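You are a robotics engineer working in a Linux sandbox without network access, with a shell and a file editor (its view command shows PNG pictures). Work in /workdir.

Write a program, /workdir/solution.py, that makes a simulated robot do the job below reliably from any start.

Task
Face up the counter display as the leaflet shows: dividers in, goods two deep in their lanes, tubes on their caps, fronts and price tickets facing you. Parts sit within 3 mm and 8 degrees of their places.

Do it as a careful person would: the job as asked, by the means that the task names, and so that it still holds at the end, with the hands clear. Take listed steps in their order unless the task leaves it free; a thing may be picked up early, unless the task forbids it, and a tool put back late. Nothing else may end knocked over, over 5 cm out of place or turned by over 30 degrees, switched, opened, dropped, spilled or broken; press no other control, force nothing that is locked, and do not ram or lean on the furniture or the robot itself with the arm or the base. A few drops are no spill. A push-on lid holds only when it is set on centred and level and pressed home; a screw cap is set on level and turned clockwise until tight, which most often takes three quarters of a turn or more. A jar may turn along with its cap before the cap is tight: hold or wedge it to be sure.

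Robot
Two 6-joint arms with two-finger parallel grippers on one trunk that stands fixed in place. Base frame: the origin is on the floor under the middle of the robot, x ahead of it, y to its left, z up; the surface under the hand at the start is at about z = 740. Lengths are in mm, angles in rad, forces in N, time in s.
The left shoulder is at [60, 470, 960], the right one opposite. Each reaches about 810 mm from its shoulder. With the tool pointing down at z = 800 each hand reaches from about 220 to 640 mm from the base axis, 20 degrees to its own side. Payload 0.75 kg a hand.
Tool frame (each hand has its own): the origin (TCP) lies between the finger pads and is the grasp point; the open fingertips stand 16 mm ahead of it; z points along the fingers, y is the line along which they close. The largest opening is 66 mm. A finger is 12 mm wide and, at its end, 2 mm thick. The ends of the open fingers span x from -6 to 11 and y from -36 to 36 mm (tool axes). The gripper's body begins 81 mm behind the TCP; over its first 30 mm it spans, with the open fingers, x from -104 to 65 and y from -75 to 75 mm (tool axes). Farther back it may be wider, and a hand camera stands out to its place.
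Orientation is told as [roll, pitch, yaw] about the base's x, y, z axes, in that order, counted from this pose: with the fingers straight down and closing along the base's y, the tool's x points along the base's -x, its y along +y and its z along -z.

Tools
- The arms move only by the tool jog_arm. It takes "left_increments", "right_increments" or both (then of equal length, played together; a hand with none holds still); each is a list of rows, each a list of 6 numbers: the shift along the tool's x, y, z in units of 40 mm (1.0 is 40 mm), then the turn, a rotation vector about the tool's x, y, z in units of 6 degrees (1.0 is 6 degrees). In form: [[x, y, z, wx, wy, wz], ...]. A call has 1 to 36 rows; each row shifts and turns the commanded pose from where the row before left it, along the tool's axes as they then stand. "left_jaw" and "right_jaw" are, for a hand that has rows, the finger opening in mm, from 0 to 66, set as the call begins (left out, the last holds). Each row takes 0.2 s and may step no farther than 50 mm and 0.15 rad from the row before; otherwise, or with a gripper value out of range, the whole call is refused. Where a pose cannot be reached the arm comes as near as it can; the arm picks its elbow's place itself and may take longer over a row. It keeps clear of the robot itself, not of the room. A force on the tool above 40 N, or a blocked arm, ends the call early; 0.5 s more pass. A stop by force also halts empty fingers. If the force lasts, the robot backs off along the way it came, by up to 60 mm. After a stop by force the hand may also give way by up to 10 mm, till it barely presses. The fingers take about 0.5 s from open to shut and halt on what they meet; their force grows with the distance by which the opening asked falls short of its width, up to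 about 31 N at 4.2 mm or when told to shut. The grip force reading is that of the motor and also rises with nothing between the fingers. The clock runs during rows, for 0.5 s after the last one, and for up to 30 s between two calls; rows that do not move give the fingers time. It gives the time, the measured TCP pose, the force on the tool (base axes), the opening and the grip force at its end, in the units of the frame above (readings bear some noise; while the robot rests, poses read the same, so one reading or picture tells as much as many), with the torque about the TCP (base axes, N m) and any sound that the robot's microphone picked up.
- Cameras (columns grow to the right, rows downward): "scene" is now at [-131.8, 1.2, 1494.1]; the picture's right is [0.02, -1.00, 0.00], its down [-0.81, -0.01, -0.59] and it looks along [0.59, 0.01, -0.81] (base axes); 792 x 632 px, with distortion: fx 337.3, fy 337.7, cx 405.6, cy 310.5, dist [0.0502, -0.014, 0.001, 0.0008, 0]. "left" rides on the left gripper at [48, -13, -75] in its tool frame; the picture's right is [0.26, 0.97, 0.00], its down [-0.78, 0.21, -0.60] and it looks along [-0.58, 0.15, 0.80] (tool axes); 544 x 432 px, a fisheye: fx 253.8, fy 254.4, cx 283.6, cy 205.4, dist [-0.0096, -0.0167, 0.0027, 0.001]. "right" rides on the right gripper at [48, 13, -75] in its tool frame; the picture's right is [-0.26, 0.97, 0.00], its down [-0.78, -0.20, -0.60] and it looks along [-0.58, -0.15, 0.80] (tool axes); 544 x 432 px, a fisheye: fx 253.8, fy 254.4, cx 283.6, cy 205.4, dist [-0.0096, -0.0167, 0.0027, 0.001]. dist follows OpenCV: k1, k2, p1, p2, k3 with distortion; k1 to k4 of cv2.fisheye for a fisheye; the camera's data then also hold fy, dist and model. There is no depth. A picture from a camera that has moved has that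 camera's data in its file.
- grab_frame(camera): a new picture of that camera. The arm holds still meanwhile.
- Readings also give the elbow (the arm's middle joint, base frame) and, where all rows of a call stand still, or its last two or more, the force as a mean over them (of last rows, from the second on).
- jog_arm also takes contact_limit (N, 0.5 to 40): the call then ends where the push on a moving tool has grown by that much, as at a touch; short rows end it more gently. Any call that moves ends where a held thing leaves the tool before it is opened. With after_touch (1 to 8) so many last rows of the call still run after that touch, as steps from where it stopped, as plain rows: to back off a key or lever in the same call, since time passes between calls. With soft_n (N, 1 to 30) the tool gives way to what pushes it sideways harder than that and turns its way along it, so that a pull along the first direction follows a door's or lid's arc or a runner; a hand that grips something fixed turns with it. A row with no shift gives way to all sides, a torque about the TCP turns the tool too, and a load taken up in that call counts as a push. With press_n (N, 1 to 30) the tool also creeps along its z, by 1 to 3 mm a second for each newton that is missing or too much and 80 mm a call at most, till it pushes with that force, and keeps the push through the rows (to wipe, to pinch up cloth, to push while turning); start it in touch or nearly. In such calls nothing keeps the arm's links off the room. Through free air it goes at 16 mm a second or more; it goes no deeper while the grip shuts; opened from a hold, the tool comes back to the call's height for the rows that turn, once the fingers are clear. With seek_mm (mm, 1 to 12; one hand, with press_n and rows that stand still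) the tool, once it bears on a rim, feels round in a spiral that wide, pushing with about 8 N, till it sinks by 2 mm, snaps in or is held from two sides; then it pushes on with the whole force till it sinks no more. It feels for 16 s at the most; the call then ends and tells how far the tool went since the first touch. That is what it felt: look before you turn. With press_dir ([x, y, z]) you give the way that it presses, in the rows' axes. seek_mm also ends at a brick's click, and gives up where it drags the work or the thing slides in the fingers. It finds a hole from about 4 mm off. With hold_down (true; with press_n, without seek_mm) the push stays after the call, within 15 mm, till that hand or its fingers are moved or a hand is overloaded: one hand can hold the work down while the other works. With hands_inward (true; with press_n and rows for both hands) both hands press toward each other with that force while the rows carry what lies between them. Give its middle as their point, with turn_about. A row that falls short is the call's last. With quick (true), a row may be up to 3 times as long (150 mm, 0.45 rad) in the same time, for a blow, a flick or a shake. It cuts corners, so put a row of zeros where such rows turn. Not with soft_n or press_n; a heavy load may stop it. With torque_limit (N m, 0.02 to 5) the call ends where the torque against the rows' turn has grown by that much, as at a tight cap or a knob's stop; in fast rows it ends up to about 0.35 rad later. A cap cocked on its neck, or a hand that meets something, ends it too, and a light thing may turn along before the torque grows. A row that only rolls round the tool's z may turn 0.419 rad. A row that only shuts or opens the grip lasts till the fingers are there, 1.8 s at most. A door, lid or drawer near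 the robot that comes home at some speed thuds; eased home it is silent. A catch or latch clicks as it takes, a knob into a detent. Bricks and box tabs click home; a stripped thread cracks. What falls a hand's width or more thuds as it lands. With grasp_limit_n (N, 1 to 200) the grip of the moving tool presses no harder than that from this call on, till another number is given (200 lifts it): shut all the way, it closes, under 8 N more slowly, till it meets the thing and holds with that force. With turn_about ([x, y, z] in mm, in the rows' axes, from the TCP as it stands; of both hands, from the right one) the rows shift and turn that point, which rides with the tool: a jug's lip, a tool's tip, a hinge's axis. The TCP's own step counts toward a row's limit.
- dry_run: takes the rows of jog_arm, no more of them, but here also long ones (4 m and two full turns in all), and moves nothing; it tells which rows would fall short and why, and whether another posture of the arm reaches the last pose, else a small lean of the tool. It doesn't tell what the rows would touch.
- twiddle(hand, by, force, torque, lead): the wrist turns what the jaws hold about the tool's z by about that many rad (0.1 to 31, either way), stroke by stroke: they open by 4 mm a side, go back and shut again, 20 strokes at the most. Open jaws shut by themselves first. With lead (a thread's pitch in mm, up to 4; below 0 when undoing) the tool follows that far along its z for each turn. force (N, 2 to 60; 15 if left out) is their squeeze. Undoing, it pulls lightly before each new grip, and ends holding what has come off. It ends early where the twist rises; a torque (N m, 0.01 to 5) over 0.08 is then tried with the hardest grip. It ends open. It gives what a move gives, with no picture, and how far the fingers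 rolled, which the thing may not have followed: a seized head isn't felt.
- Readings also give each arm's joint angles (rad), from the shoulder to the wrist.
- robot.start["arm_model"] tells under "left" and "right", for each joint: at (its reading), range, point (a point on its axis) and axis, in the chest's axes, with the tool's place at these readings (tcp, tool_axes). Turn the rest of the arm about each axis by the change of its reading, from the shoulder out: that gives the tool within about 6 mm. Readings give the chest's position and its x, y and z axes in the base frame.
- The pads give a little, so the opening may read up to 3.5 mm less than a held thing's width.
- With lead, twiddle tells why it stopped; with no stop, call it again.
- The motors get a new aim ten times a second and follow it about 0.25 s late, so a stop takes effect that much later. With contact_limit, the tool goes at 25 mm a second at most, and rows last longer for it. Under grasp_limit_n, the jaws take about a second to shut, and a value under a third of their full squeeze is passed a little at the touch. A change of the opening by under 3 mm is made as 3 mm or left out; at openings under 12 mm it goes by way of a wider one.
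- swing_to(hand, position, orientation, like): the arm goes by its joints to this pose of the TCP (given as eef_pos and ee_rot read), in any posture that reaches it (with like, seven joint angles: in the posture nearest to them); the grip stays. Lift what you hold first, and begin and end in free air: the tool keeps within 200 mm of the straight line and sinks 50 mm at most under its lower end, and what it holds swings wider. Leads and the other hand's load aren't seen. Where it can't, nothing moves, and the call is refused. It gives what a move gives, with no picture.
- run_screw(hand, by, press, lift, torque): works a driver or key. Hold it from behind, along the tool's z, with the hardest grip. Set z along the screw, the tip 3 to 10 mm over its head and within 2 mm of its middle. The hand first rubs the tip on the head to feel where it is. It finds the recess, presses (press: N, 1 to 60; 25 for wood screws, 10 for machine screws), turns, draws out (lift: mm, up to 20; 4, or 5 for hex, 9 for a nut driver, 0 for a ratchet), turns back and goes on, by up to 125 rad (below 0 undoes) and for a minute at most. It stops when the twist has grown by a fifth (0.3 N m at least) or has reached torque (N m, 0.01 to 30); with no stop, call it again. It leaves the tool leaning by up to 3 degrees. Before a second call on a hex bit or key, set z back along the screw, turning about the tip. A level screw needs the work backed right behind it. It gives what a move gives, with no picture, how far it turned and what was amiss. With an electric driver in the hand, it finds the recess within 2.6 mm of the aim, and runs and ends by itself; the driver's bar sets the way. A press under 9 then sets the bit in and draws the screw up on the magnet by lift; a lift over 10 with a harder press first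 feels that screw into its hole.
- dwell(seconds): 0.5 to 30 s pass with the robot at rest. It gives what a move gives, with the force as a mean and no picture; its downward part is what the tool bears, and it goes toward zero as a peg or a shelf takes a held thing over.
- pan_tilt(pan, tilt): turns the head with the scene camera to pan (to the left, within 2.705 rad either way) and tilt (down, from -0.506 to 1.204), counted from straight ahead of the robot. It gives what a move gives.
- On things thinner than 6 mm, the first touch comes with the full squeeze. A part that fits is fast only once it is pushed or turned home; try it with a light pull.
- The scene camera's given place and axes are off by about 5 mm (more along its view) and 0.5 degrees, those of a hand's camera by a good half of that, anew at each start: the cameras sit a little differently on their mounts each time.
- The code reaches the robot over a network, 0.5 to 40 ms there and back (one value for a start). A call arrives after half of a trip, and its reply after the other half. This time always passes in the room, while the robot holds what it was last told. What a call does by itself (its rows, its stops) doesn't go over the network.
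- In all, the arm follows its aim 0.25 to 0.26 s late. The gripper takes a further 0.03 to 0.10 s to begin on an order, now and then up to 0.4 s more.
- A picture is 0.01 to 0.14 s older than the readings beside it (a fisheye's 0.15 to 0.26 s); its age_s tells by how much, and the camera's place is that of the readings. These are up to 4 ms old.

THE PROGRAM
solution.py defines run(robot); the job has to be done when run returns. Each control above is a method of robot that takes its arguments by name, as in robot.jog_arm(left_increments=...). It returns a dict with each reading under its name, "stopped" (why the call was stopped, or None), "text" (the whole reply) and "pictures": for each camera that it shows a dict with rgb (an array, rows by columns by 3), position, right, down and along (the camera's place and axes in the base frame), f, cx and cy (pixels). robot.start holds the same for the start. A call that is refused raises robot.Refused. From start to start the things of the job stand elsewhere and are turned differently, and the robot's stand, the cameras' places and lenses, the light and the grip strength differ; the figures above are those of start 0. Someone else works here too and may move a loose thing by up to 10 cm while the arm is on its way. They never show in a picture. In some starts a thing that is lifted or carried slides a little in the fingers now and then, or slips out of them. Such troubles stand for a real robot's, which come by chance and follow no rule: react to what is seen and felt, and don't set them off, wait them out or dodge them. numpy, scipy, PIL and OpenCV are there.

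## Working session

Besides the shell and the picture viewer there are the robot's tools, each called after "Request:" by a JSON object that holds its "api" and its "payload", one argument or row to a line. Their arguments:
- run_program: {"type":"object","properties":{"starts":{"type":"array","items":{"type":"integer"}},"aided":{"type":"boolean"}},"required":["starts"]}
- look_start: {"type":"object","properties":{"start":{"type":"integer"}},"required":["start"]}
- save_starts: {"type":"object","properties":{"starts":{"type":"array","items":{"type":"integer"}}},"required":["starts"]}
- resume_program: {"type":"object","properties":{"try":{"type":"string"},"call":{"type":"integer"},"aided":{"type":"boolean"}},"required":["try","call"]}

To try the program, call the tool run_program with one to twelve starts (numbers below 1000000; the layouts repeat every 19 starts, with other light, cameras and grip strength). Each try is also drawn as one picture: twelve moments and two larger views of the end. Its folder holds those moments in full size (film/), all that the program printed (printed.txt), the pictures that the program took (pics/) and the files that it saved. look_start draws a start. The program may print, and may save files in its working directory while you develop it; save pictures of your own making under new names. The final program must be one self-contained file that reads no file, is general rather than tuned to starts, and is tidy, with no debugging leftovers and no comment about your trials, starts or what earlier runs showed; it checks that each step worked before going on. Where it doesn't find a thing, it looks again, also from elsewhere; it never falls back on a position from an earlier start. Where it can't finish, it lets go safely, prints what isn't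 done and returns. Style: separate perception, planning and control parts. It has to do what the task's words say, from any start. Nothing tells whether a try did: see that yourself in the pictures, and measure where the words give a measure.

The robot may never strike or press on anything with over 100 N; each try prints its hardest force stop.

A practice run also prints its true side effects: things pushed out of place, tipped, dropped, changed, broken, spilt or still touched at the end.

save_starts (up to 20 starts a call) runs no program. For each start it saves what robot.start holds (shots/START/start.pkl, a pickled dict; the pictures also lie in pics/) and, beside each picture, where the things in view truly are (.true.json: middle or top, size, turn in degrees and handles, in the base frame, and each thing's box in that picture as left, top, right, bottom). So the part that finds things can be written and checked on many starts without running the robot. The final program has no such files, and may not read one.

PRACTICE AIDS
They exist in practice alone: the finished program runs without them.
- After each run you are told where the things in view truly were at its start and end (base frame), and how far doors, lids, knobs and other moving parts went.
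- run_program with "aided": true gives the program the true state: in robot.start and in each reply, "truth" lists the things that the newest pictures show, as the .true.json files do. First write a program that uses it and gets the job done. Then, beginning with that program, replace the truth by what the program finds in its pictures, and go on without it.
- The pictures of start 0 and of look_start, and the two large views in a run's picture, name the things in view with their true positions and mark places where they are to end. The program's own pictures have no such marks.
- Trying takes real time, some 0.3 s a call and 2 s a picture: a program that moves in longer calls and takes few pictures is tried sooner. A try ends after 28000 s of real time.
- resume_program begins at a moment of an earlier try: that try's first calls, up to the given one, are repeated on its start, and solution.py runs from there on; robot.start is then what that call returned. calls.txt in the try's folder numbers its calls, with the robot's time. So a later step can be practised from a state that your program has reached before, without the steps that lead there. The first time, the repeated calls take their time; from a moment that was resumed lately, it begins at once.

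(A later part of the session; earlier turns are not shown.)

View /workdir/v/a.png

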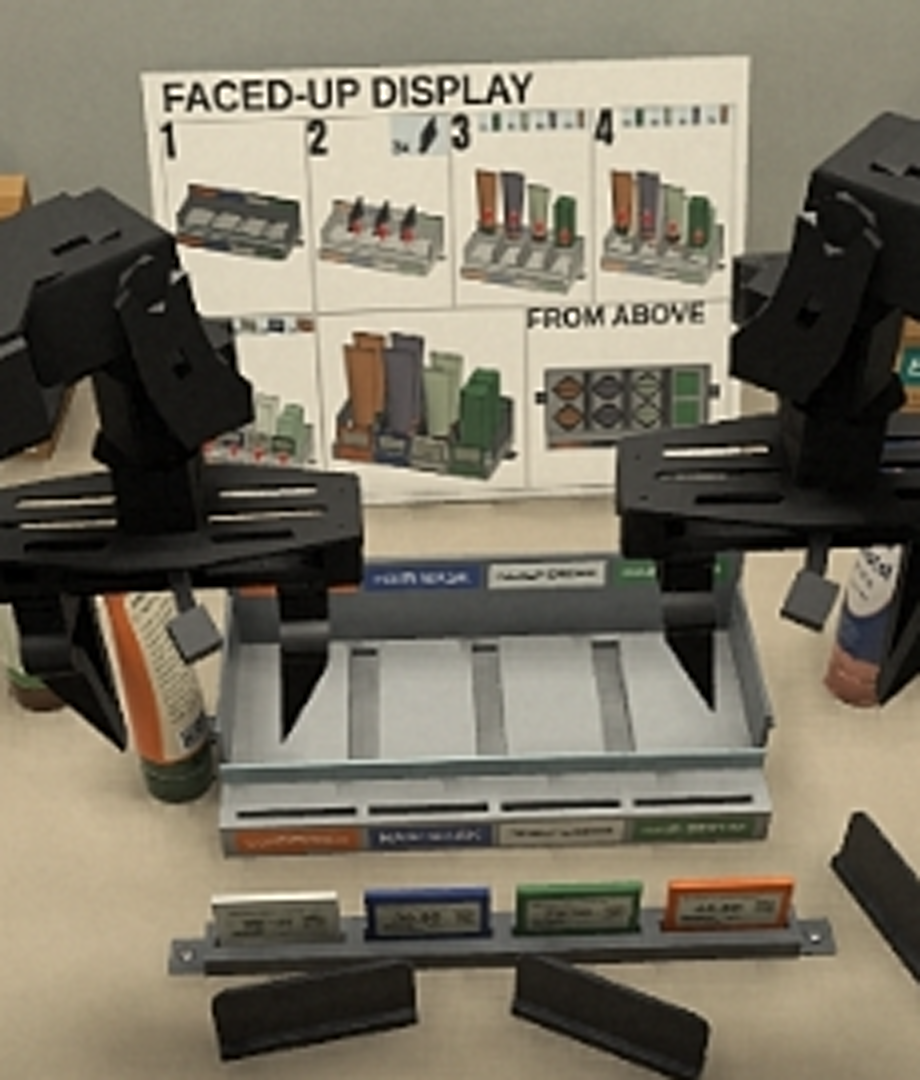

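Request:
{"api": "look_start", "payload": {
  "start": 11
}}

```text
t: 0.0
left_eef_pos: [344.4, 83.7, 1018.4]
left_ee_rot: [0.009, 0.009, 0.0]
left_force: [1.1, 0.4, 0.2]
left_moment: [0.0, 0.01, -0.02]
left_finger_gap: 66.0
left_grasp_force: 0.2
left_joint angles: [0.935, 0.443, 0.0, 1.084, 0.002, 1.627, 0.934]
left_elbow: [168.1, 323.1, 1204.9]
right_eef_pos: [318.4, -155.0, 1053.8]
right_ee_rot: [-0.007, 0.005, 0.002]
right_force: [-0.3, -0.2, -0.4]
right_moment: [-0.01, 0.05, 0.01]
right_finger_gap: 66.0
right_grasp_force: 0.1
right_joint angles: [0.883, 0.169, 0.0, 1.375, 0.002, 1.606, 0.88]
right_elbow: [129.0, -386.2, 1246.2]
chest position: [-0.1, -0.0, 960.0]
chest axes: [[1.0, 0.0, 0.0], [0.0, 1.0, 0.0], [0.0, 0.0, 1.0]]
head pan, tilt: [-0.045, 0.824]
pictures: runs/002_start11/pics/000_scene.png, runs/002_start11/pics/000_right.png, runs/002_start11/pics/000_left.png
```

View /workdir/runs/002_start11/pics/000_scene.png

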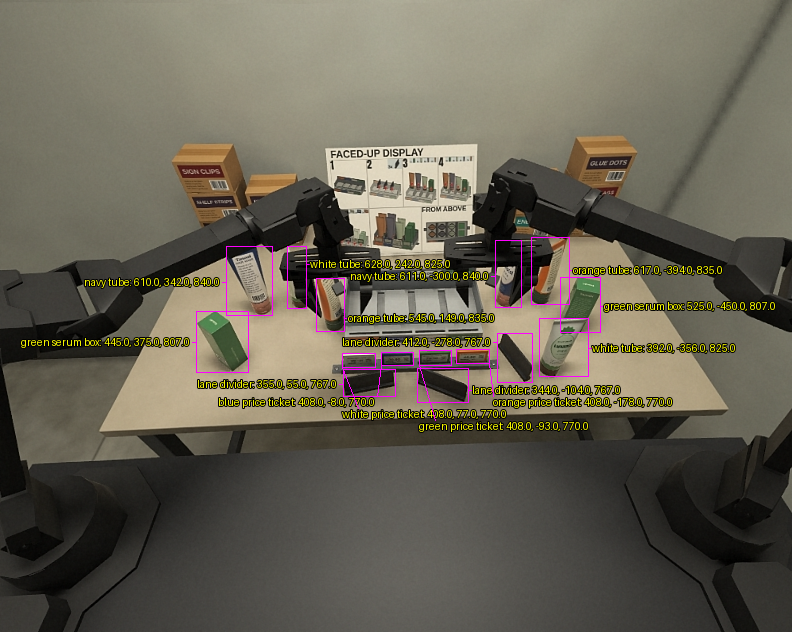

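```bash
cd /workdir; ls -R runs | head; sed -n 120,320p v/truth.txt | grep -v ticket | awk '{print $1,$2,$3,$4,$5,$6,$(NF-1)}' | paste -sd' ' | sed 's/--- /\n/g; s/\.0//g; s/lane divider/D/g; s/green serum box/G/g; s/ tube//g; s/, 8[0-9][0-9]\]//g; s/, 767\]//g; s/\[16,//g; s/\[70,//g; s/\[67,//g; s/\[66,//g'
```

```text
runs:
002_start11

runs/002_start11:
pics

runs/002_start11/pics:
000_left.json
000_left.png
000_right.json
D [407, -48  -170 navy [574, 149  -134 navy [618, -336  8 orange [420, 177  -123 orange [667, -560  36 white [316, -34  61 white [447, -568  -34 
8     
G [417, -475 -4 G [573, 290 152 D [355, -346  -169 D [455, -134  -174 D [491, 211  -21 navy [674, 74  151 navy [677, -203  24 orange [406, 313  -131 orange [503, -378  -86 white [664, -316  -5 white [672, 183  -115 
9     
G [294, 153 -47 G [409, -471 -173 D [314, -121  158 D [393, -337  118 D [400, -101  165 navy [434, 315  -137 navy [664, -250  16 orange [294, -305  -82 orange [313, 355  -140 white [533, 172  21 white [562, -376  -27 
10     
G [548, 393 -105 G [654, -399 45 D [299, -265  -176 D [333, -71  -4 D [355, -198  7 navy [384, -334  -90 navy [442, 453  108 orange [395, -431  32 orange [708, 257  -3 white [454, 221  -114 white [537, -360  50 
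11     
G [445, 375 51 G [525, -450 69 D [344, -104  -27 D [355, 55  10 D [412, -278  -69 navy [610, 342  115 navy [611, -300  -163 orange [545, 149  155 orange [617, -394  126 white [392, -356  -87 white [628, 242  11 
12     
G [400, -171 -173 G [660, 168 140 D [269, -79  -10 D [293, 123  -30 D [353, -407  -43 navy [516, 379  -115 navy [614, -267  -142 orange [355, 231  -100 orange [516, -398  -169 white [422, -287  98 white [503, 199  145 
13     
G [346, 481 -149 G [538, -462 -175 D [328, 69  -31 D [370, -185  178 D [455, 200  -17 navy [379, -327  45 navy [583, 269  -125 orange [526, 473  123 orange [559, -200  -109 white [496, -311  21 white [682, 284  -162 
14     
G [360, -301 75 G [482, 584 166 D [291, 81  25 D [365, -164  -166 D [537, 406  130 navy [285, 573  114 navy [497, -350  -27 orange [353, 437  -172 orange [621, -229  38 white [643, -80  -113 white [699, 302  31 
15     
G [352, -297 145 G [420, 512 -89 D [285, -36  151 D [290, 235  151 D [407, 74  6 navy [370, -192  68 navy [608, 478  30 orange [610, 348  -36 orange [640, -167  59 white [444, 414  -75 white [638, -2  75 
16     
G [393, -302 141 G [410, 513 157 D [298, 219  6 D [322, -135  115 D [444, -175  133 navy [461, 425  -9 navy [570, -151  98 orange [314, 369  -160 orange [596, -304  139 white [299, -284  45 white [680, 372  145 
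17     
G [400, -285 -122 G [504, 530 113 D [312, 258  19 D [401, 97  -4 D [430, -134  138 navy [329, 500  -40 navy [683, -354  24 orange [341, 373  -106 orange [529, -292  121 white [316, -196  19 white [716, 352  -56 
18     
G [285, -397 -105 G [352, 339 106 D [274, -5  -168 D [284, -185  22 D [497, -513  -11 navy [377, 185  25 navy [540, -412  -7 orange [340, -585  46 orange [524, 86  6 white [422, -396  -141 white [629, 65  -135
```

```bash
mkdir -p /workdir/dev && cd /workdir/dev && cat > xlib.py <<'EOF'
import numpy as np, cv2, pickle, time
from scipy.spatial.transform import Rotation as Rot
np.set_printoptions(precision=3, suppress=True, linewidth=160)
R0 = np.diag([-1., 1, -1])
def pose(R=None, p=(0,0,0)):
    T = np.eye(4)
    if R is not None: T[:3,:3] = R
    T[:3,3] = p
    return T
def inv(T):
    return pose(T[:3,:3].T, -T[:3,:3].T @ T[:3,3])
def unit(v):
    v = np.asarray(v, float); return v/np.linalg.norm(v)
def rv(v): return Rot.from_rotvec(v).as_matrix()
def logR(R): return Rot.from_matrix(R).as_rotvec()
def read_pose(r, h):
    return pose(Rot.from_euler('xyz', r[h+'_ee_rot']).as_matrix() @ R0, r[h+'_eef_pos'])
def rpy(T): return Rot.from_matrix(T[:3,:3] @ R0.T).as_euler('xyz')
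def cam_in_tool(h):
    s = 1 if h == 'left' else -1
    z = unit([-0.578, 0.151*s, 0.802]); x = unit([0.256*s, 0.967, 0]); x = unit(x - z*(x@z))
    return pose(np.c_[x, np.cross(z, x), z], [48, -13*s, -75])
def look(h, eye, at, up=(0,0,1), flip=True):
    z = unit(np.array(at, float)-eye); x = unit(np.cross(z, up))
    if flip: x = -x
    return pose(np.c_[x, np.cross(z, x), z], eye) @ inv(cam_in_tool(h))
class Arm:
    def __init__(s, robot, h):
        s.robot, s.h = robot, h
        s.cmd = read_pose(robot.start, h); s.last = robot.start
    def rows(s, T, step=25., turn=0.1, T0=None):
        T0 = s.cmd if T0 is None else T0
        w = logR(T0[:3,:3].T @ T[:3,:3]); d = T[:3,3]-T0[:3,3]
        n = int(max(1, np.ceil(np.linalg.norm(d)/step), np.ceil(np.linalg.norm(w)/turn)))
        out, prev = [], T0
        for i in range(1, n+1):
            Ti = pose(T0[:3,:3] @ rv(w*i/n), T0[:3,3]+d*i/n)
            D = inv(prev) @ Ti
            out.append([float(v) for v in np.r_[D[:3,3]/40, logR(D[:3,:3])/np.radians(6)]]); prev = Ti
        return out
    def go(s, T, step=25., turn=0.1, jaw=None, **kw):
        rows = s.rows(T, step, turn)
        for i in range(0, len(rows), 36):
            a = {s.h+'_increments': rows[i:i+36]}
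            if jaw is not None: a[s.h+'_jaw'] = jaw
            r = s.robot.jog_arm(**a, **kw)
        s.cmd = T.copy(); s.last = r
        M = read_pose(r, s.h)
        print(s.h, 't', r['t'], 'cmd', T[:3,3], 'err', M[:3,3]-T[:3,3], np.degrees(logR(M[:3,:3] @ T[:3,:3].T)), 'q', r[s.h+'_joint angles'], 'F', r[s.h+'_force'], 'gap', r[s.h+'_finger_gap'], 'stop', r['stopped'], list(r.get('pictures', {})))
        return r
EOF
cat > e1.py <<'EOF'
def run(robot):
    L, R = Arm(robot, 'left'), Arm(robot, 'right')
    log = []
    def shot(h):
        r = robot.grab_frame(camera=h); log.append(r); return r
    r = L.go(pose(R0, [250, 300, 1100]))
    print(r['text'])
    r = R.go(pose(R0, [300, -450, 1100]))
    r = shot('scene'); print(r['text']); print(r.keys())
    # leaflet
    for eye, at in [([520,-300,1130],[850,-300,900]), ([600,-300,1080],[850,-300,900]), ([620,-360,1050],[850,-380,850]), ([620,-240,1050],[850,-220,850])]:
        T = look('right', np.array(eye, float), at)
        print('target', T[:3,3], rpy(T))
        rows = R.rows(T)
        print(robot.dry_run(right_increments=rows)['text'])
        R.go(T); shot('right')
    pickle.dump(log, open('log.pkl', 'wb'))
EOF
cat xlib.py e1.py > ../solution.py
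python3 - <<'EOF'
exec(open('xlib.py').read())
d=pickle.load(open('../shots/0/start.pkl','rb'))
for h in ['left','right']:
    p=d['pictures'][h]
    C=pose(np.c_[p['right'],p['down'],p['along']],p['position'])
    print(inv(read_pose(d,h))@C, cam_in_tool(h))
for eye, at in [([520,-300,1130],[850,-300,900]), ([600,-300,1080],[850,-300,900]), ([620,-360,1050],[850,-380,850]), ([620,-240,1050],[850,-220,850])]:
    T = look('right', np.array(eye, float), at); print(T[:3,3], rpy(T), T[:3,2])
EOF
```

```text
[[  0.256  -0.776  -0.577  48.649]
 [  0.967   0.207   0.151 -12.747]
 [  0.002  -0.596   0.803 -74.996]
 [  0.      0.      0.      1.   ]] [[  0.255  -0.775  -0.578  48.   ]
 [  0.967   0.205   0.151 -13.   ]
 [  0.002  -0.597   0.802 -75.   ]
 [  0.      0.      0.      1.   ]]
[[ -0.256  -0.776  -0.576  49.12 ]
 [  0.967  -0.205  -0.154  13.259]
 [  0.002  -0.597   0.803 -74.194]
 [  0.      0.      0.      1.   ]] [[ -0.255  -0.775  -0.578  48.   ]
 [  0.967  -0.205  -0.151  13.   ]
 [ -0.002  -0.597   0.802 -75.   ]
 [  0.      0.      0.      1.   ]]
[ 590.901 -300.458 1074.585] [-0.086 -0.311  0.271] [ 0.316 -0.002 -0.949]
[ 670.043 -300.458 1023.504] [-0.082 -0.296  0.27 ] [ 0.302 -0.002 -0.953]
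[ 684.408 -366.061  987.447] [-0.058 -0.209  0.177] [ 0.214 -0.02  -0.977]
[ 684.487 -234.852  987.447] [-0.058 -0.209  0.35 ] [ 0.214  0.017 -0.977]
```

```bash
cd /workdir/dev && cat >> xlib.py <<'EOF'
def cam_pose(p): 
    R = np.c_[p['right'], p['down'], p['along']]
    u, _, vt = np.linalg.svd(R)
    return pose(u @ vt, p['position'])
def project(p, X, C=None):
    C = cam_pose(p) if C is None else C
    Y = (np.asarray(X, float) - C[:3,3]) @ C[:3,:3]; k = p['dist']
    if p['model'] == 'fisheye':
        r = np.hypot(Y[...,0], Y[...,1]) + 1e-9; th = np.arctan2(r, Y[...,2]); t2 = th*th
        s = th*(1+t2*(k[0]+t2*(k[1]+t2*(k[2]+t2*k[3]))))/r
        x, y = Y[...,0]*s, Y[...,1]*s
    else:
        a, b = Y[...,0]/Y[...,2], Y[...,1]/Y[...,2]; r2 = a*a+b*b
        s = 1+r2*(k[0]+r2*(k[1]+r2*k[4]))
        x = a*s+2*k[2]*a*b+k[3]*(r2+2*a*a); y = b*s+k[2]*(r2+2*b*b)+2*k[3]*a*b
    return np.stack([p['f']*x+p['cx'], p['fy']*y+p['cy']], -1)
def rays(p, uv, C=None):
    C = cam_pose(p) if C is None else C
    uv = np.asarray(uv, float); sh = uv.shape[:-1]
    K = np.array([[p['f'],0,p['cx']],[0,p['fy'],p['cy']],[0,0,1.]]); k = np.array(p['dist'], float)
    if p['model'] == 'fisheye':
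        x = (uv[...,0]-p['cx'])/p['f']; y = (uv[...,1]-p['cy'])/p['fy']; rd = np.hypot(x, y)+1e-12; th = rd.copy()
        for _ in range(12):
            t2 = th*th; th = rd/(1+t2*(k[0]+t2*(k[1]+t2*(k[2]+t2*k[3]))))
        d = np.stack([x/rd*np.sin(th), y/rd*np.sin(th), np.cos(th)], -1)
    else:
        n = cv2.undistortPoints(uv.reshape(-1,1,2), K, k).reshape(*sh, 2)
        d = np.concatenate([n, np.ones(sh+(1,))], -1); d /= np.linalg.norm(d, axis=-1, keepdims=True)
    return d @ C[:3,:3].T
def on_z(p, uv, z, C=None):
    C = cam_pose(p) if C is None else C
    d = rays(p, uv, C); return C[:3,3] + d*((z-C[2,3])/d[...,2])[...,None]
EOF
python3 - <<'EOF'
exec(open('xlib.py').read())
d=pickle.load(open('../shots/11/start.pkl','rb'))
p=d['pictures']['scene']
f=lambda x,y:(290+(x+.5)/4-.5,130+(y+.5)/4-.5)
for n,uv,z in [('leaf bottom',f(500,495),740),('disp FL',f(220,855),740),('disp FR',f(768,835),740),('groove1 back',f(365,643),755),('groove1 front',f(363,757),755),('groove2 back',f(484,640),755),('groove3 back',f(605,636),755),('rackL',f(170,972),740),('rackR',f(835,952),740),('slot1',f(296,812),765),('slot4',f(692,800),765)]:
    print(n,on_z(p,uv,z))
for z in [1000,1020,1040,1060]:
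    print(on_z(p,f(140,70),z),on_z(p,f(750,55),z))
EOF
```

```text
leaf bottom [815.909 -73.256 740.   ]
disp FL [480.069 117.58  740.   ]
disp FR [ 480.678 -217.799  740.   ]
groove1 back [645.123  28.448 755.   ]
groove1 front [542.405  29.968 755.   ]
groove2 back [644.413 -51.856 755.   ]
groove3 back [ 644.58  -133.851  755.   ]
rackL [396.66 140.92 740.  ]
rackR [ 393.492 -241.001  740.   ]
slot1 [491.005  69.902 765.   ]
slot4 [ 489.739 -169.693  765.   ]
[ 964.266  170.916 1000.   ] [ 967.674 -252.536 1000.   ]
[ 920.986  163.978 1020.   ] [ 924.258 -242.65  1020.   ]
[ 877.705  157.041 1040.   ] [ 880.842 -232.763 1040.   ]
[ 834.425  150.104 1060.   ] [ 837.427 -222.877 1060.   ]
```

```bash
cd /workdir/dev && cat > e1.py <<'EOF'
def P(x,y,z,pitch=0,yaw=0,roll=0):
    return pose(Rot.from_euler('z',yaw,degrees=True).as_matrix() @ Rot.from_euler('y',-pitch,degrees=True).as_matrix() @ R0 @ rv([0,0,np.radians(roll)]), [x,y,z])
def run(robot):
    L, R = Arm(robot, 'left'), Arm(robot, 'right')
    log = []
    def shot(h):
        r = robot.grab_frame(camera=h); log.append(r); return r
    r = L.go(P(250, 400, 1080))
    print(r['text'])
    r = R.go(P(300, -550, 1080))
    r = shot('scene'); print(r['text']); print(r.keys())
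    for T in [P(600,-300,1040,55), P(670,-200,1020,70), P(680,-300,1020,70), P(680,-400,1020,70), P(690,-380,1000,45), P(690,-300,1000,45), P(690,-220,1000,45),
              P(520,-300,1020,10), P(520,-300,1000,-15), P(500,-300,900,-10), P(490,-300,860,10), P(480,-240,860,10), P(480,-360,860,10), P(520,-300,860,-20),P(500,-300,1000,0)]:
        rows = R.rows(T)
        print(robot.dry_run(right_increments=rows)['text'])
        R.go(T); shot('right')
    pickle.dump(log, open('log.pkl', 'wb'))
EOF
cat xlib.py e1.py > ../solution.py
```

```text
(no output)
```

Request:
{"api": "run_program", "payload": {
  "starts": [7],
  "aided": true
}}

```text
start 7: the program ran to its end; ended at 32 s after 48 calls; force stops 0; side effects: none; picture: runs/003_start7/film.png
truly, at the start (base frame, mm): lane divider middle [407.0, -48.0, 767.0], turned -170.0 degrees; lane divider middle [305.0, -153.0, 767.0], turned -1.0 degrees; lane divider middle [308.0, -427.0, 767.0], turned 4.0 degrees; orange tube middle [420.0, 177.0, 835.0], turned -123.0 degrees; orange tube middle [667.0, -560.0, 835.0], turned 36.0 degrees; orange price ticket middle [358.0, -428.0, 770.0], turned -90.0 degrees; navy tube middle [618.0, -336.0, 840.0], turned 8.0 degrees; navy tube middle [574.0, 149.0, 840.0], turned -134.0 degrees; blue price ticket middle [358.0, -258.0, 770.0], turned -90.0 degrees; white tube middle [316.0, -34.0, 825.0], turned 61.0 degrees; white tube middle [447.0, -568.0, 825.0], turned -34.0 degrees; white price ticket middle [358.0, -173.0, 770.0], turned -90.0 degrees; green serum box middle [669.0, -418.0, 807.0], turned 80.0 degrees; green serum box middle [604.0, -5.0, 807.0], turned -122.0 degrees; green price ticket middle [358.0, -343.0,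 770.0], turned -90.0 degrees
truly, at the end (base frame, mm): lane divider middle [407.0, -48.0, 767.0], turned -170.0 degrees; lane divider middle [305.0, -153.0, 767.0], turned -1.0 degrees; lane divider middle [308.0, -427.0, 767.0], turned 4.0 degrees; orange tube middle [420.0, 177.0, 835.0], turned -123.0 degrees; orange tube middle [667.0, -560.0, 835.0], turned 36.0 degrees; orange price ticket middle [358.0, -428.0, 770.0], turned -90.0 degrees; navy tube middle [619.0, -336.0, 840.0], turned 10.0 degrees; navy tube middle [574.0, 149.0, 840.0], turned -134.0 degrees; blue price ticket middle [358.0, -258.0, 770.0], turned -90.0 degrees; white tube middle [316.0, -34.0, 825.0], turned 61.0 degrees; white tube middle [447.0, -568.0, 825.0], turned -34.0 degrees; white price ticket middle [358.0, -173.0, 770.0], turned -90.0 degrees; green serum box middle [669.0, -418.0, 807.0], turned 80.0 degrees; green serum box middle [604.0, -5.0, 807.0], turned -122.0 degrees; green price ticket middle [358.0, -343.0, 770.0], turned -90.0 degrees; leaflet middle [842.0, -336.0, 873.0], turned -90.0 degrees
 680. -300. 1020.] err [  4.2   2.2 -20.1] [-0.441  1.527 -0.037] q [0.375, 0.503, 0.0, 1.484, -1.607, 0.353, 1.745] F [6.7, 4.1, -1.1] gap 65.9 stop None []
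every row is in reach
right t 14.7 cmd [ 680. -400. 1020.] err [  2.7   3.1 -18. ] [0.334 1.415 0.055] q [0.166, 0.415, 0.0, 1.627, -2.105, 0.176, 2.178] F [6.1, 0.7, -1.7] gap 65.9 stop None []
every row is in reach
right t 16.4 cmd [ 690. -380. 1000.] err [-1.6 -2.1  1.4] [ 0.282 -0.207 -0.174] q [0.178, 0.511, 0.0, 1.227, -0.209, 0.634, 0.302] F [-6.8, -2.0, -1.0] gap 65.9 stop None []
every row is in reach
right t 17.8 cmd [ 690. -300. 1000.] err [-1.4 -0.2  1.9] [0.447 0.193 0.044] q [0.333, 0.597, 0.0, 1.077, -0.34, 0.742, 0.501] F [-8.4, -4.0, -1.8] gap 65.9 stop None []
every row is in reach
right t 19.1 cmd [ 690. -220. 1000.] err [ 0.3 -2.   2.2] [0.203 0.194 0.088] q [0.468, 0.752, 0.0, 0.801, -0.41, 0.906, 0.607] F [-9.2, -4.6, -2.4] gap 65.9 stop None []
every row is in reach
right t 21.3 cmd [ 520. -300. 1020.] err [  3.7   2.2 -12.5] [-0.284  1.004  0.067] q [0.382, 0.379, 0.0, 1.232, -0.065, 1.388, 0.387] F [6.8, 3.9, 0.7] gap 65.9 stop None []
every row is in reach
right t 22.8 cmd [ 520. -300. 1000.] err [-1.2  0.5  1.4] [ 0.001 -0.504  0.286] q [0.323, 0.709, 0.0, 0.709, 0.086, 1.965, 0.342] F [-9.7, -3.7, -3.4] gap 65.9 stop None []
every row is in reach
right t 24.4 cmd [ 500. -300.  900.] err [  0.   -1.2 -13.7] [-0.611  2.092 -0.28 ] q [0.34, 0.625, 0.0, 1.239, 0.061, 1.48, 0.333] F [8.2, 1.9, -0.8] gap 65.9 stop None []
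every row is in reach
right t 25.7 cmd [ 490. -300.  860.] err [-1.2 -0.8 -9.5] [-0.226  1.692 -0.036] q [0.401, 0.435, 0.0, 1.695, -0.077, 0.881, 0.447] F [6.7, 1.4, -2.3] gap 65.9 stop None []
every row is in reach
right t 26.9 cmd [ 480. -240.  860.] err [-0.3 -2.   1.8] [ 0.507 -0.199 -0.024] q [0.532, 0.45, 0.0, 1.628, -0.105, 0.909, 0.59] F [-5.9, -3.4, -0.4] gap 65.9 stop None []
every row is in reach
right t 28.4 cmd [ 480. -360.  860.] err [-2.5 -0.6 -9.4] [-0.284  1.291  0.068] q [0.278, 0.347, 0.0, 1.841, -0.065, 0.808, 0.318] F [6.3, 2.0, -1.8] gap 65.9 stop None []
every row is in reach
right t 30.2 cmd [ 520. -300.  860.] err [ 8.8 -0.6 18.7] [ 0.498 -3.326  0.124] q [0.309, 0.805, 0.0, 0.949, 0.096, 1.663, 0.298] F [-3.8, -1.2, 12.5] gap 65.9 stop None []
every row is in reach
right t 31.9 cmd [ 500. -300. 1000.] err [  3.    0.6 -14.7] [-0.626  1.606 -0.278] q [0.367, 0.438, 0.0, 1.203, 0.002, 1.531, 0.37] F [7.6, 2.7, 1.2] gap 65.9 stop None []
```

```bash
cd /workdir; ls runs/003_start7 runs/003_start7/pics | head -70; head -c 3500 runs/003_start7/printed.txt; head -12 runs/003_start7/calls.txt
```

```text
runs/003_start7:
calls.txt
film
film.png
log.pkl
pics
printed.txt
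solution.py

runs/003_start7/pics:
000_left.json
000_left.png
000_right.json
000_right.png
000_scene.json
000_scene.png
004_scene.json
004_scene.png
007_right.json
007_right.png
011_right.json
011_right.png
014_right.json
014_right.png
017_right.json
017_right.png
020_right.json
020_right.png
024_right.json
024_right.png
027_right.json
027_right.png
030_right.json
030_right.png
034_right.json
034_right.png
037_right.json
037_right.png
040_right.json
040_right.png
043_right.json
043_right.png
047_right.json
047_right.png
050_right.json
050_right.png
053_right.json
053_right.png
left t 3.7 cmd [ 250.  400. 1080.] err [3.6 2.4 0.2] [-0.802  0.115 -0.114] q [0.323, -0.508, 0.0, 1.983, 0.014, 1.665, 0.323] F [3.3, -0.2, 1.3] gap 65.9 stop None []
t: 3.7
left_eef_pos: [253.6, 402.4, 1080.2]
left_ee_rot: [-0.014, 0.002, -0.002]
left_force: [3.3, -0.2, 1.3]
left_moment: [-0.03, -0.14, 0.01]
left_finger_gap: 65.9
left_grasp_force: 0.0
left_joint angles: [0.323, -0.508, 0.0, 1.983, 0.014, 1.665, 0.323]
left_elbow: [-28.9, 500.2, 1251.0]
right_eef_pos: [391.7, -323.0, 1091.3]
right_ee_rot: [-0.009, 0.009, 0.002]
right_force: [1.1, 0.3, 1.5]
right_moment: [-0.01, 0.07, 0.0]
right_finger_gap: 65.9
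right_grasp_force: 0.0
right_joint angles: [0.421, 0.024, 0.0, 1.438, -0.003, 1.691, 0.417]
right_elbow: [120.9, -443.1, 1258.1]
left joints allow a turn about the tool's z of: [3.316, -2.618]
chest position: [0.1, -0.1, 960.2]
chest axes: [[1.0, 0.0, 0.0], [0.0, 1.0, 0.0], [0.0, 0.0, 1.0]]
head pan, tilt: [-0.206, 0.946]
right t 6.3 cmd [ 300. -550. 1080.] err [ 2.2 -0.3 -3.5] [0.801 0.803 0.109] q [-0.326, -0.33, 0.0, 1.857, 0.009, 1.632, -0.328] F [4.2, -1.7, 2.7] gap 65.9 stop None []
taken
dict_keys(['stopped', 'text', 'taken', 'truth', 'pictures'])
every row is in reach
right t 10.2 cmd [ 600. -300. 1040.] err [-3.9 -2.7  1.7] [ 0.001  0.225 -0.516] q [0.424, 0.211, 0.0, 1.642, -0.778, 0.51, 0.972] F [-4.6, -2.7, 0.4] gap 65.9 stop None []
every row is in reach
right t 11.8 cmd [ 670. -200. 1020.] err [-0.1 -1.3 -0.3] [ 0.14   0.385 -0.139] q [0.567, 0.581, 0.0, 1.29, -1.375, 0.541, 1.566] F [-5.3, -3.6, -0.6] gap 65.9 stop None []
every row is in reach
right t 13.3 cmd [ 680. -300. 1020.] err [  4.2   2.2 -20.1] [-0.441  1.527 -0.037] q [0.375, 0.503, 0.0, 1.484, -1.607, 0.353, 1.745] F [6.7, 4.1, -1.1] gap 65.9 stop None []
every row is in reach
right t 14.7 cmd [ 680. -400. 1020.] err [  2.7   3.1 -18. ] [0.334 1.415 0.055] q [0.166, 0.415, 0.0, 1.627, -2.105, 0.176, 2.178] F [6.1, 0.7, -1.7] gap 65.9 stop None []
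every row is in reach
right t 16.4 cmd [ 690. -380. 1000.] err [-1.6 -2.1  1.4] [ 0.282 -0.207 -0.174] q [0.178, 0.511, 0.0, 1.227, -0.209, 0.634, 0.302] F [-6.8, -2.0, -1.0] gap 65.9 stop None []
every row is in reach
right t 17.8 cmd [ 690. -300. 1000.] err [-1.4 -0.2  1.9] [0.447 0.193 0.044] q [0.333, 0.597, 0.0, 1.077, -0.34, 0.742, 0.501] F [-8.4, -4.0, -1.8] gap 65.9 stop None []
every row is in reach
right t 19.1 cmd [ 690. -220. 1000.] err [ 0.3 -2.   2.2] [0.203 0.194 0.088] q [0.468, 0.752, 0.0, 0.801, -0.41, 0.906, 0.607] F [-9.2, -4.6, -2.4] gap 65.9 stop None []
every row is in reach
right t 21.3 cmd [ 520. -300. 1020.] err [  3.7   2.2 -12.5] [-0.284  1.004  0.067] q [0.382, 0.379, 0.0, 1.232, -0.065, 1.388, 0.387] F [6.8, 3.9, 0.7] gap 65.9 stop None []
every row is in reach
right t 22.8 cmd [ 520. -300. 1000.] err [-1.2  0.5  1.4] [ 0.001 -0.504  0.286] q [0.323, 0.709, 0.0, 0.709, 0.086, 1.965, 0.342] F [-9.7, -3.7, -3.4] gap 65.9 stop None []
every row is in reach
right t 24.4 cmd [ 500. -300.  900.] err [  0.   -1.2 -13.7] [-0.611  2.092 -0.28 ] q [0.34, 0.625, 0.0, 1.239, 0.061, 1.48, 0.333] F [8.2, 1.9, -0.8] gap 65.9 stop None []
every row is in reach
right t 25.7 cmd [ 490. -300.  860.] err [-1.2 -0.8 -9.5] [-0.226  1.692 -0.036] q [0.401, 0.435, 0.0, 1.695, -0.077, 0.881, 0.447] F [6.7, 1.4, -2.3] gap 65.9 stop None []
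every row is in reach
right t 26.9 cmd [ 480. -240.  860.] err [-0.3 -2.   1.8] [ 0.507 -0.199 -0.024] q [0.532, 0.45, 0.0, 1.628, -0.105, 0.909, 0.59] F [-5.9, -3.4, -01 3.7 s jog_arm
2 6.3 s jog_arm
3 6.3 s grab_frame
4 6.3 s dry_run
5 10.2 s jog_arm
6 10.2 s grab_frame
7 10.2 s dry_run
8 11.8 s jog_arm
9 11.8 s grab_frame
10 11.8 s dry_run
11 13.3 s jog_arm
12 13.3 s grab_frame
```

View /workdir/runs/003_start7/film.png

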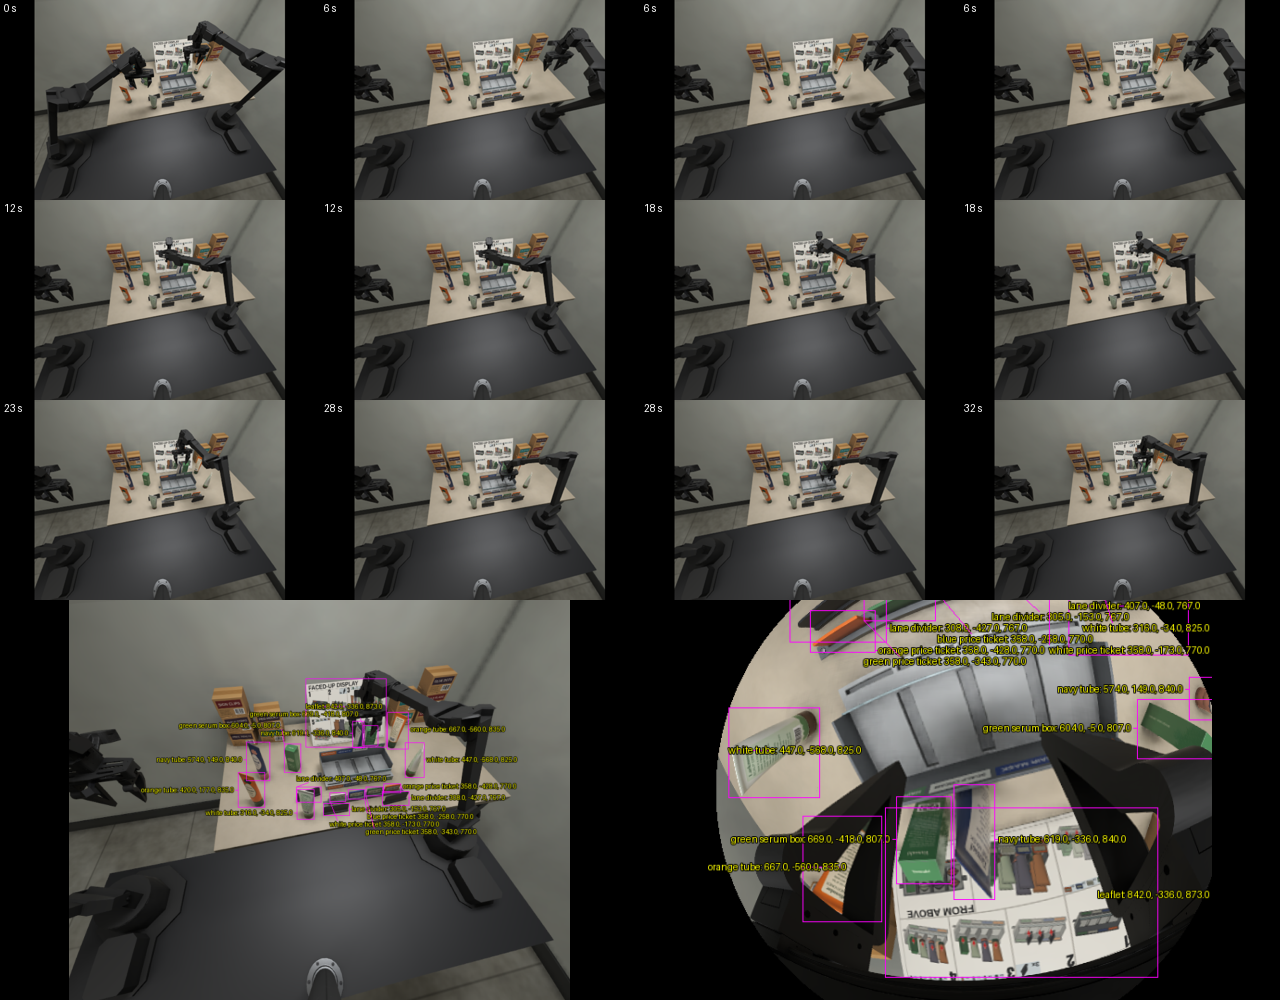

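```bash
cd /workdir; python3 - <<'EOF'
import cv2, numpy as np, glob
fs=sorted(glob.glob('runs/003_start7/pics/*_right.png'))[1:]
ims=[cv2.rotate(cv2.imread(f),cv2.ROTATE_180) for f in fs]
cv2.imwrite('v/a.png',np.vstack([np.hstack(ims[1:4]),np.hstack(ims[4:7])]))
cv2.imwrite('v/b.png',np.vstack([np.hstack(ims[8:11]),np.hstack(ims[11:14])]))
EOF
```

```text
(no output)
```

View /workdir/v/a.png

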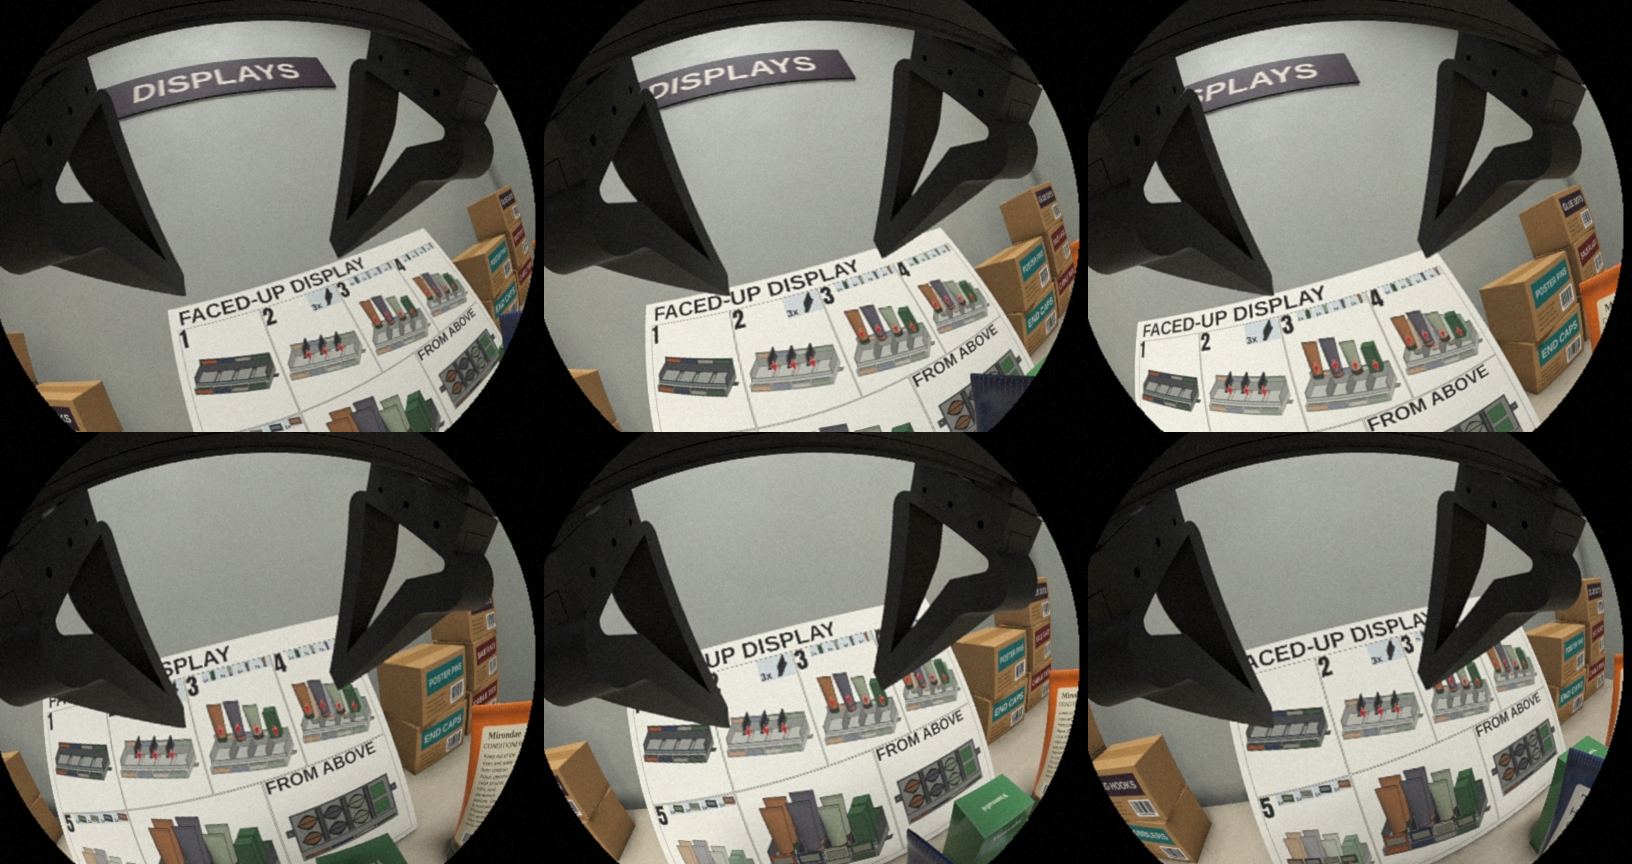

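View /workdir/v/b.png

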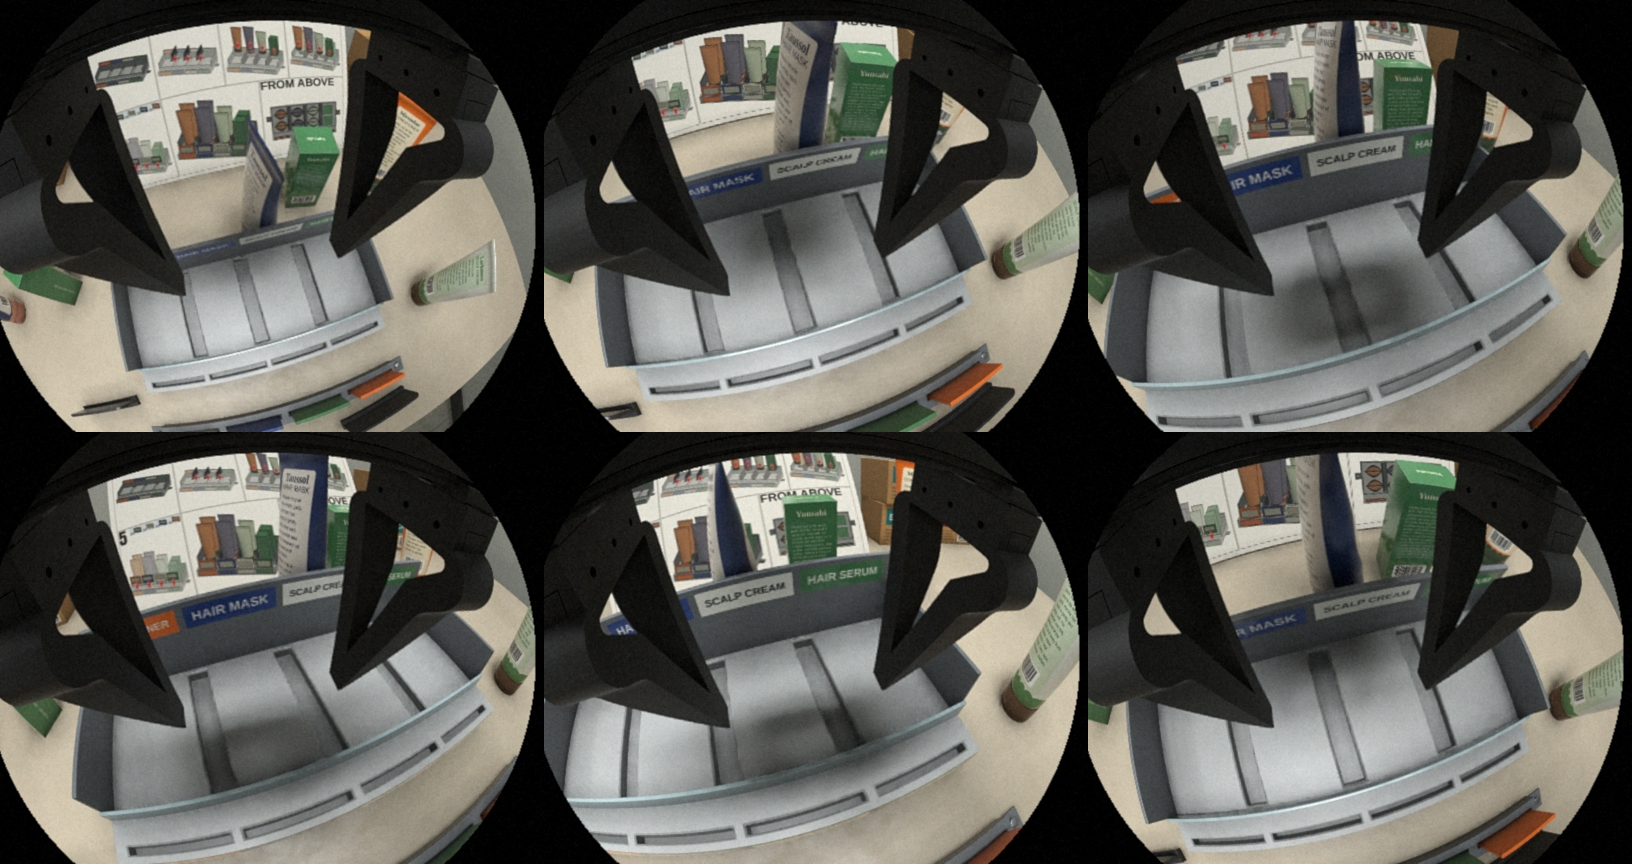

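```bash
cd /workdir; python3 - <<'EOF'
import pickle
log=pickle.load(open('runs/003_start7/log.pkl','rb'))
for r in log[:5]:
    print([t for t in r['truth'] if t['name']=='leaflet'] if isinstance(r['truth'],list) else r['truth'].keys())
print(set(t['name'] for r in log for t in r['truth']))
EOF
python3 - <<'EOF'
import cv2
im=cv2.rotate(cv2.imread('/workdir/runs/003_start7/pics/017_right.png'),cv2.ROTATE_180)[230:432,160:440]
cv2.imwrite('/workdir/v/a.png',cv2.resize(im,None,fx=5,fy=5,interpolation=cv2.INTER_CUBIC))
EOF
```

```text
[]
[{'name': 'leaflet', 'centre': [842.0, -336.0, 873.0], 'size': [420.0, 193.0, 265.0], 'yaw': -90.0, 'tilt': 0, 'foot_top_z': [740.0, 1005.0]}]
[{'name': 'leaflet', 'centre': [842.0, -336.0, 873.0], 'size': [420.0, 193.0, 265.0], 'yaw': -90.0, 'tilt': 0, 'foot_top_z': [740.0, 1005.0]}]
[{'name': 'leaflet', 'centre': [842.0, -336.0, 873.0], 'size': [420.0, 193.0, 265.0], 'yaw': -90.0, 'tilt': 0, 'foot_top_z': [740.0, 1005.0]}]
[{'name': 'leaflet', 'centre': [842.0, -336.0, 873.0], 'size': [420.0, 193.0, 265.0], 'yaw': -90.0, 'tilt': 0, 'foot_top_z': [740.0, 1005.0]}]
{'lane divider', 'orange tube', 'leaflet', 'white tube', 'white price ticket', 'green serum box', 'orange price ticket', 'blue price ticket', 'navy tube', 'green price ticket'}
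```

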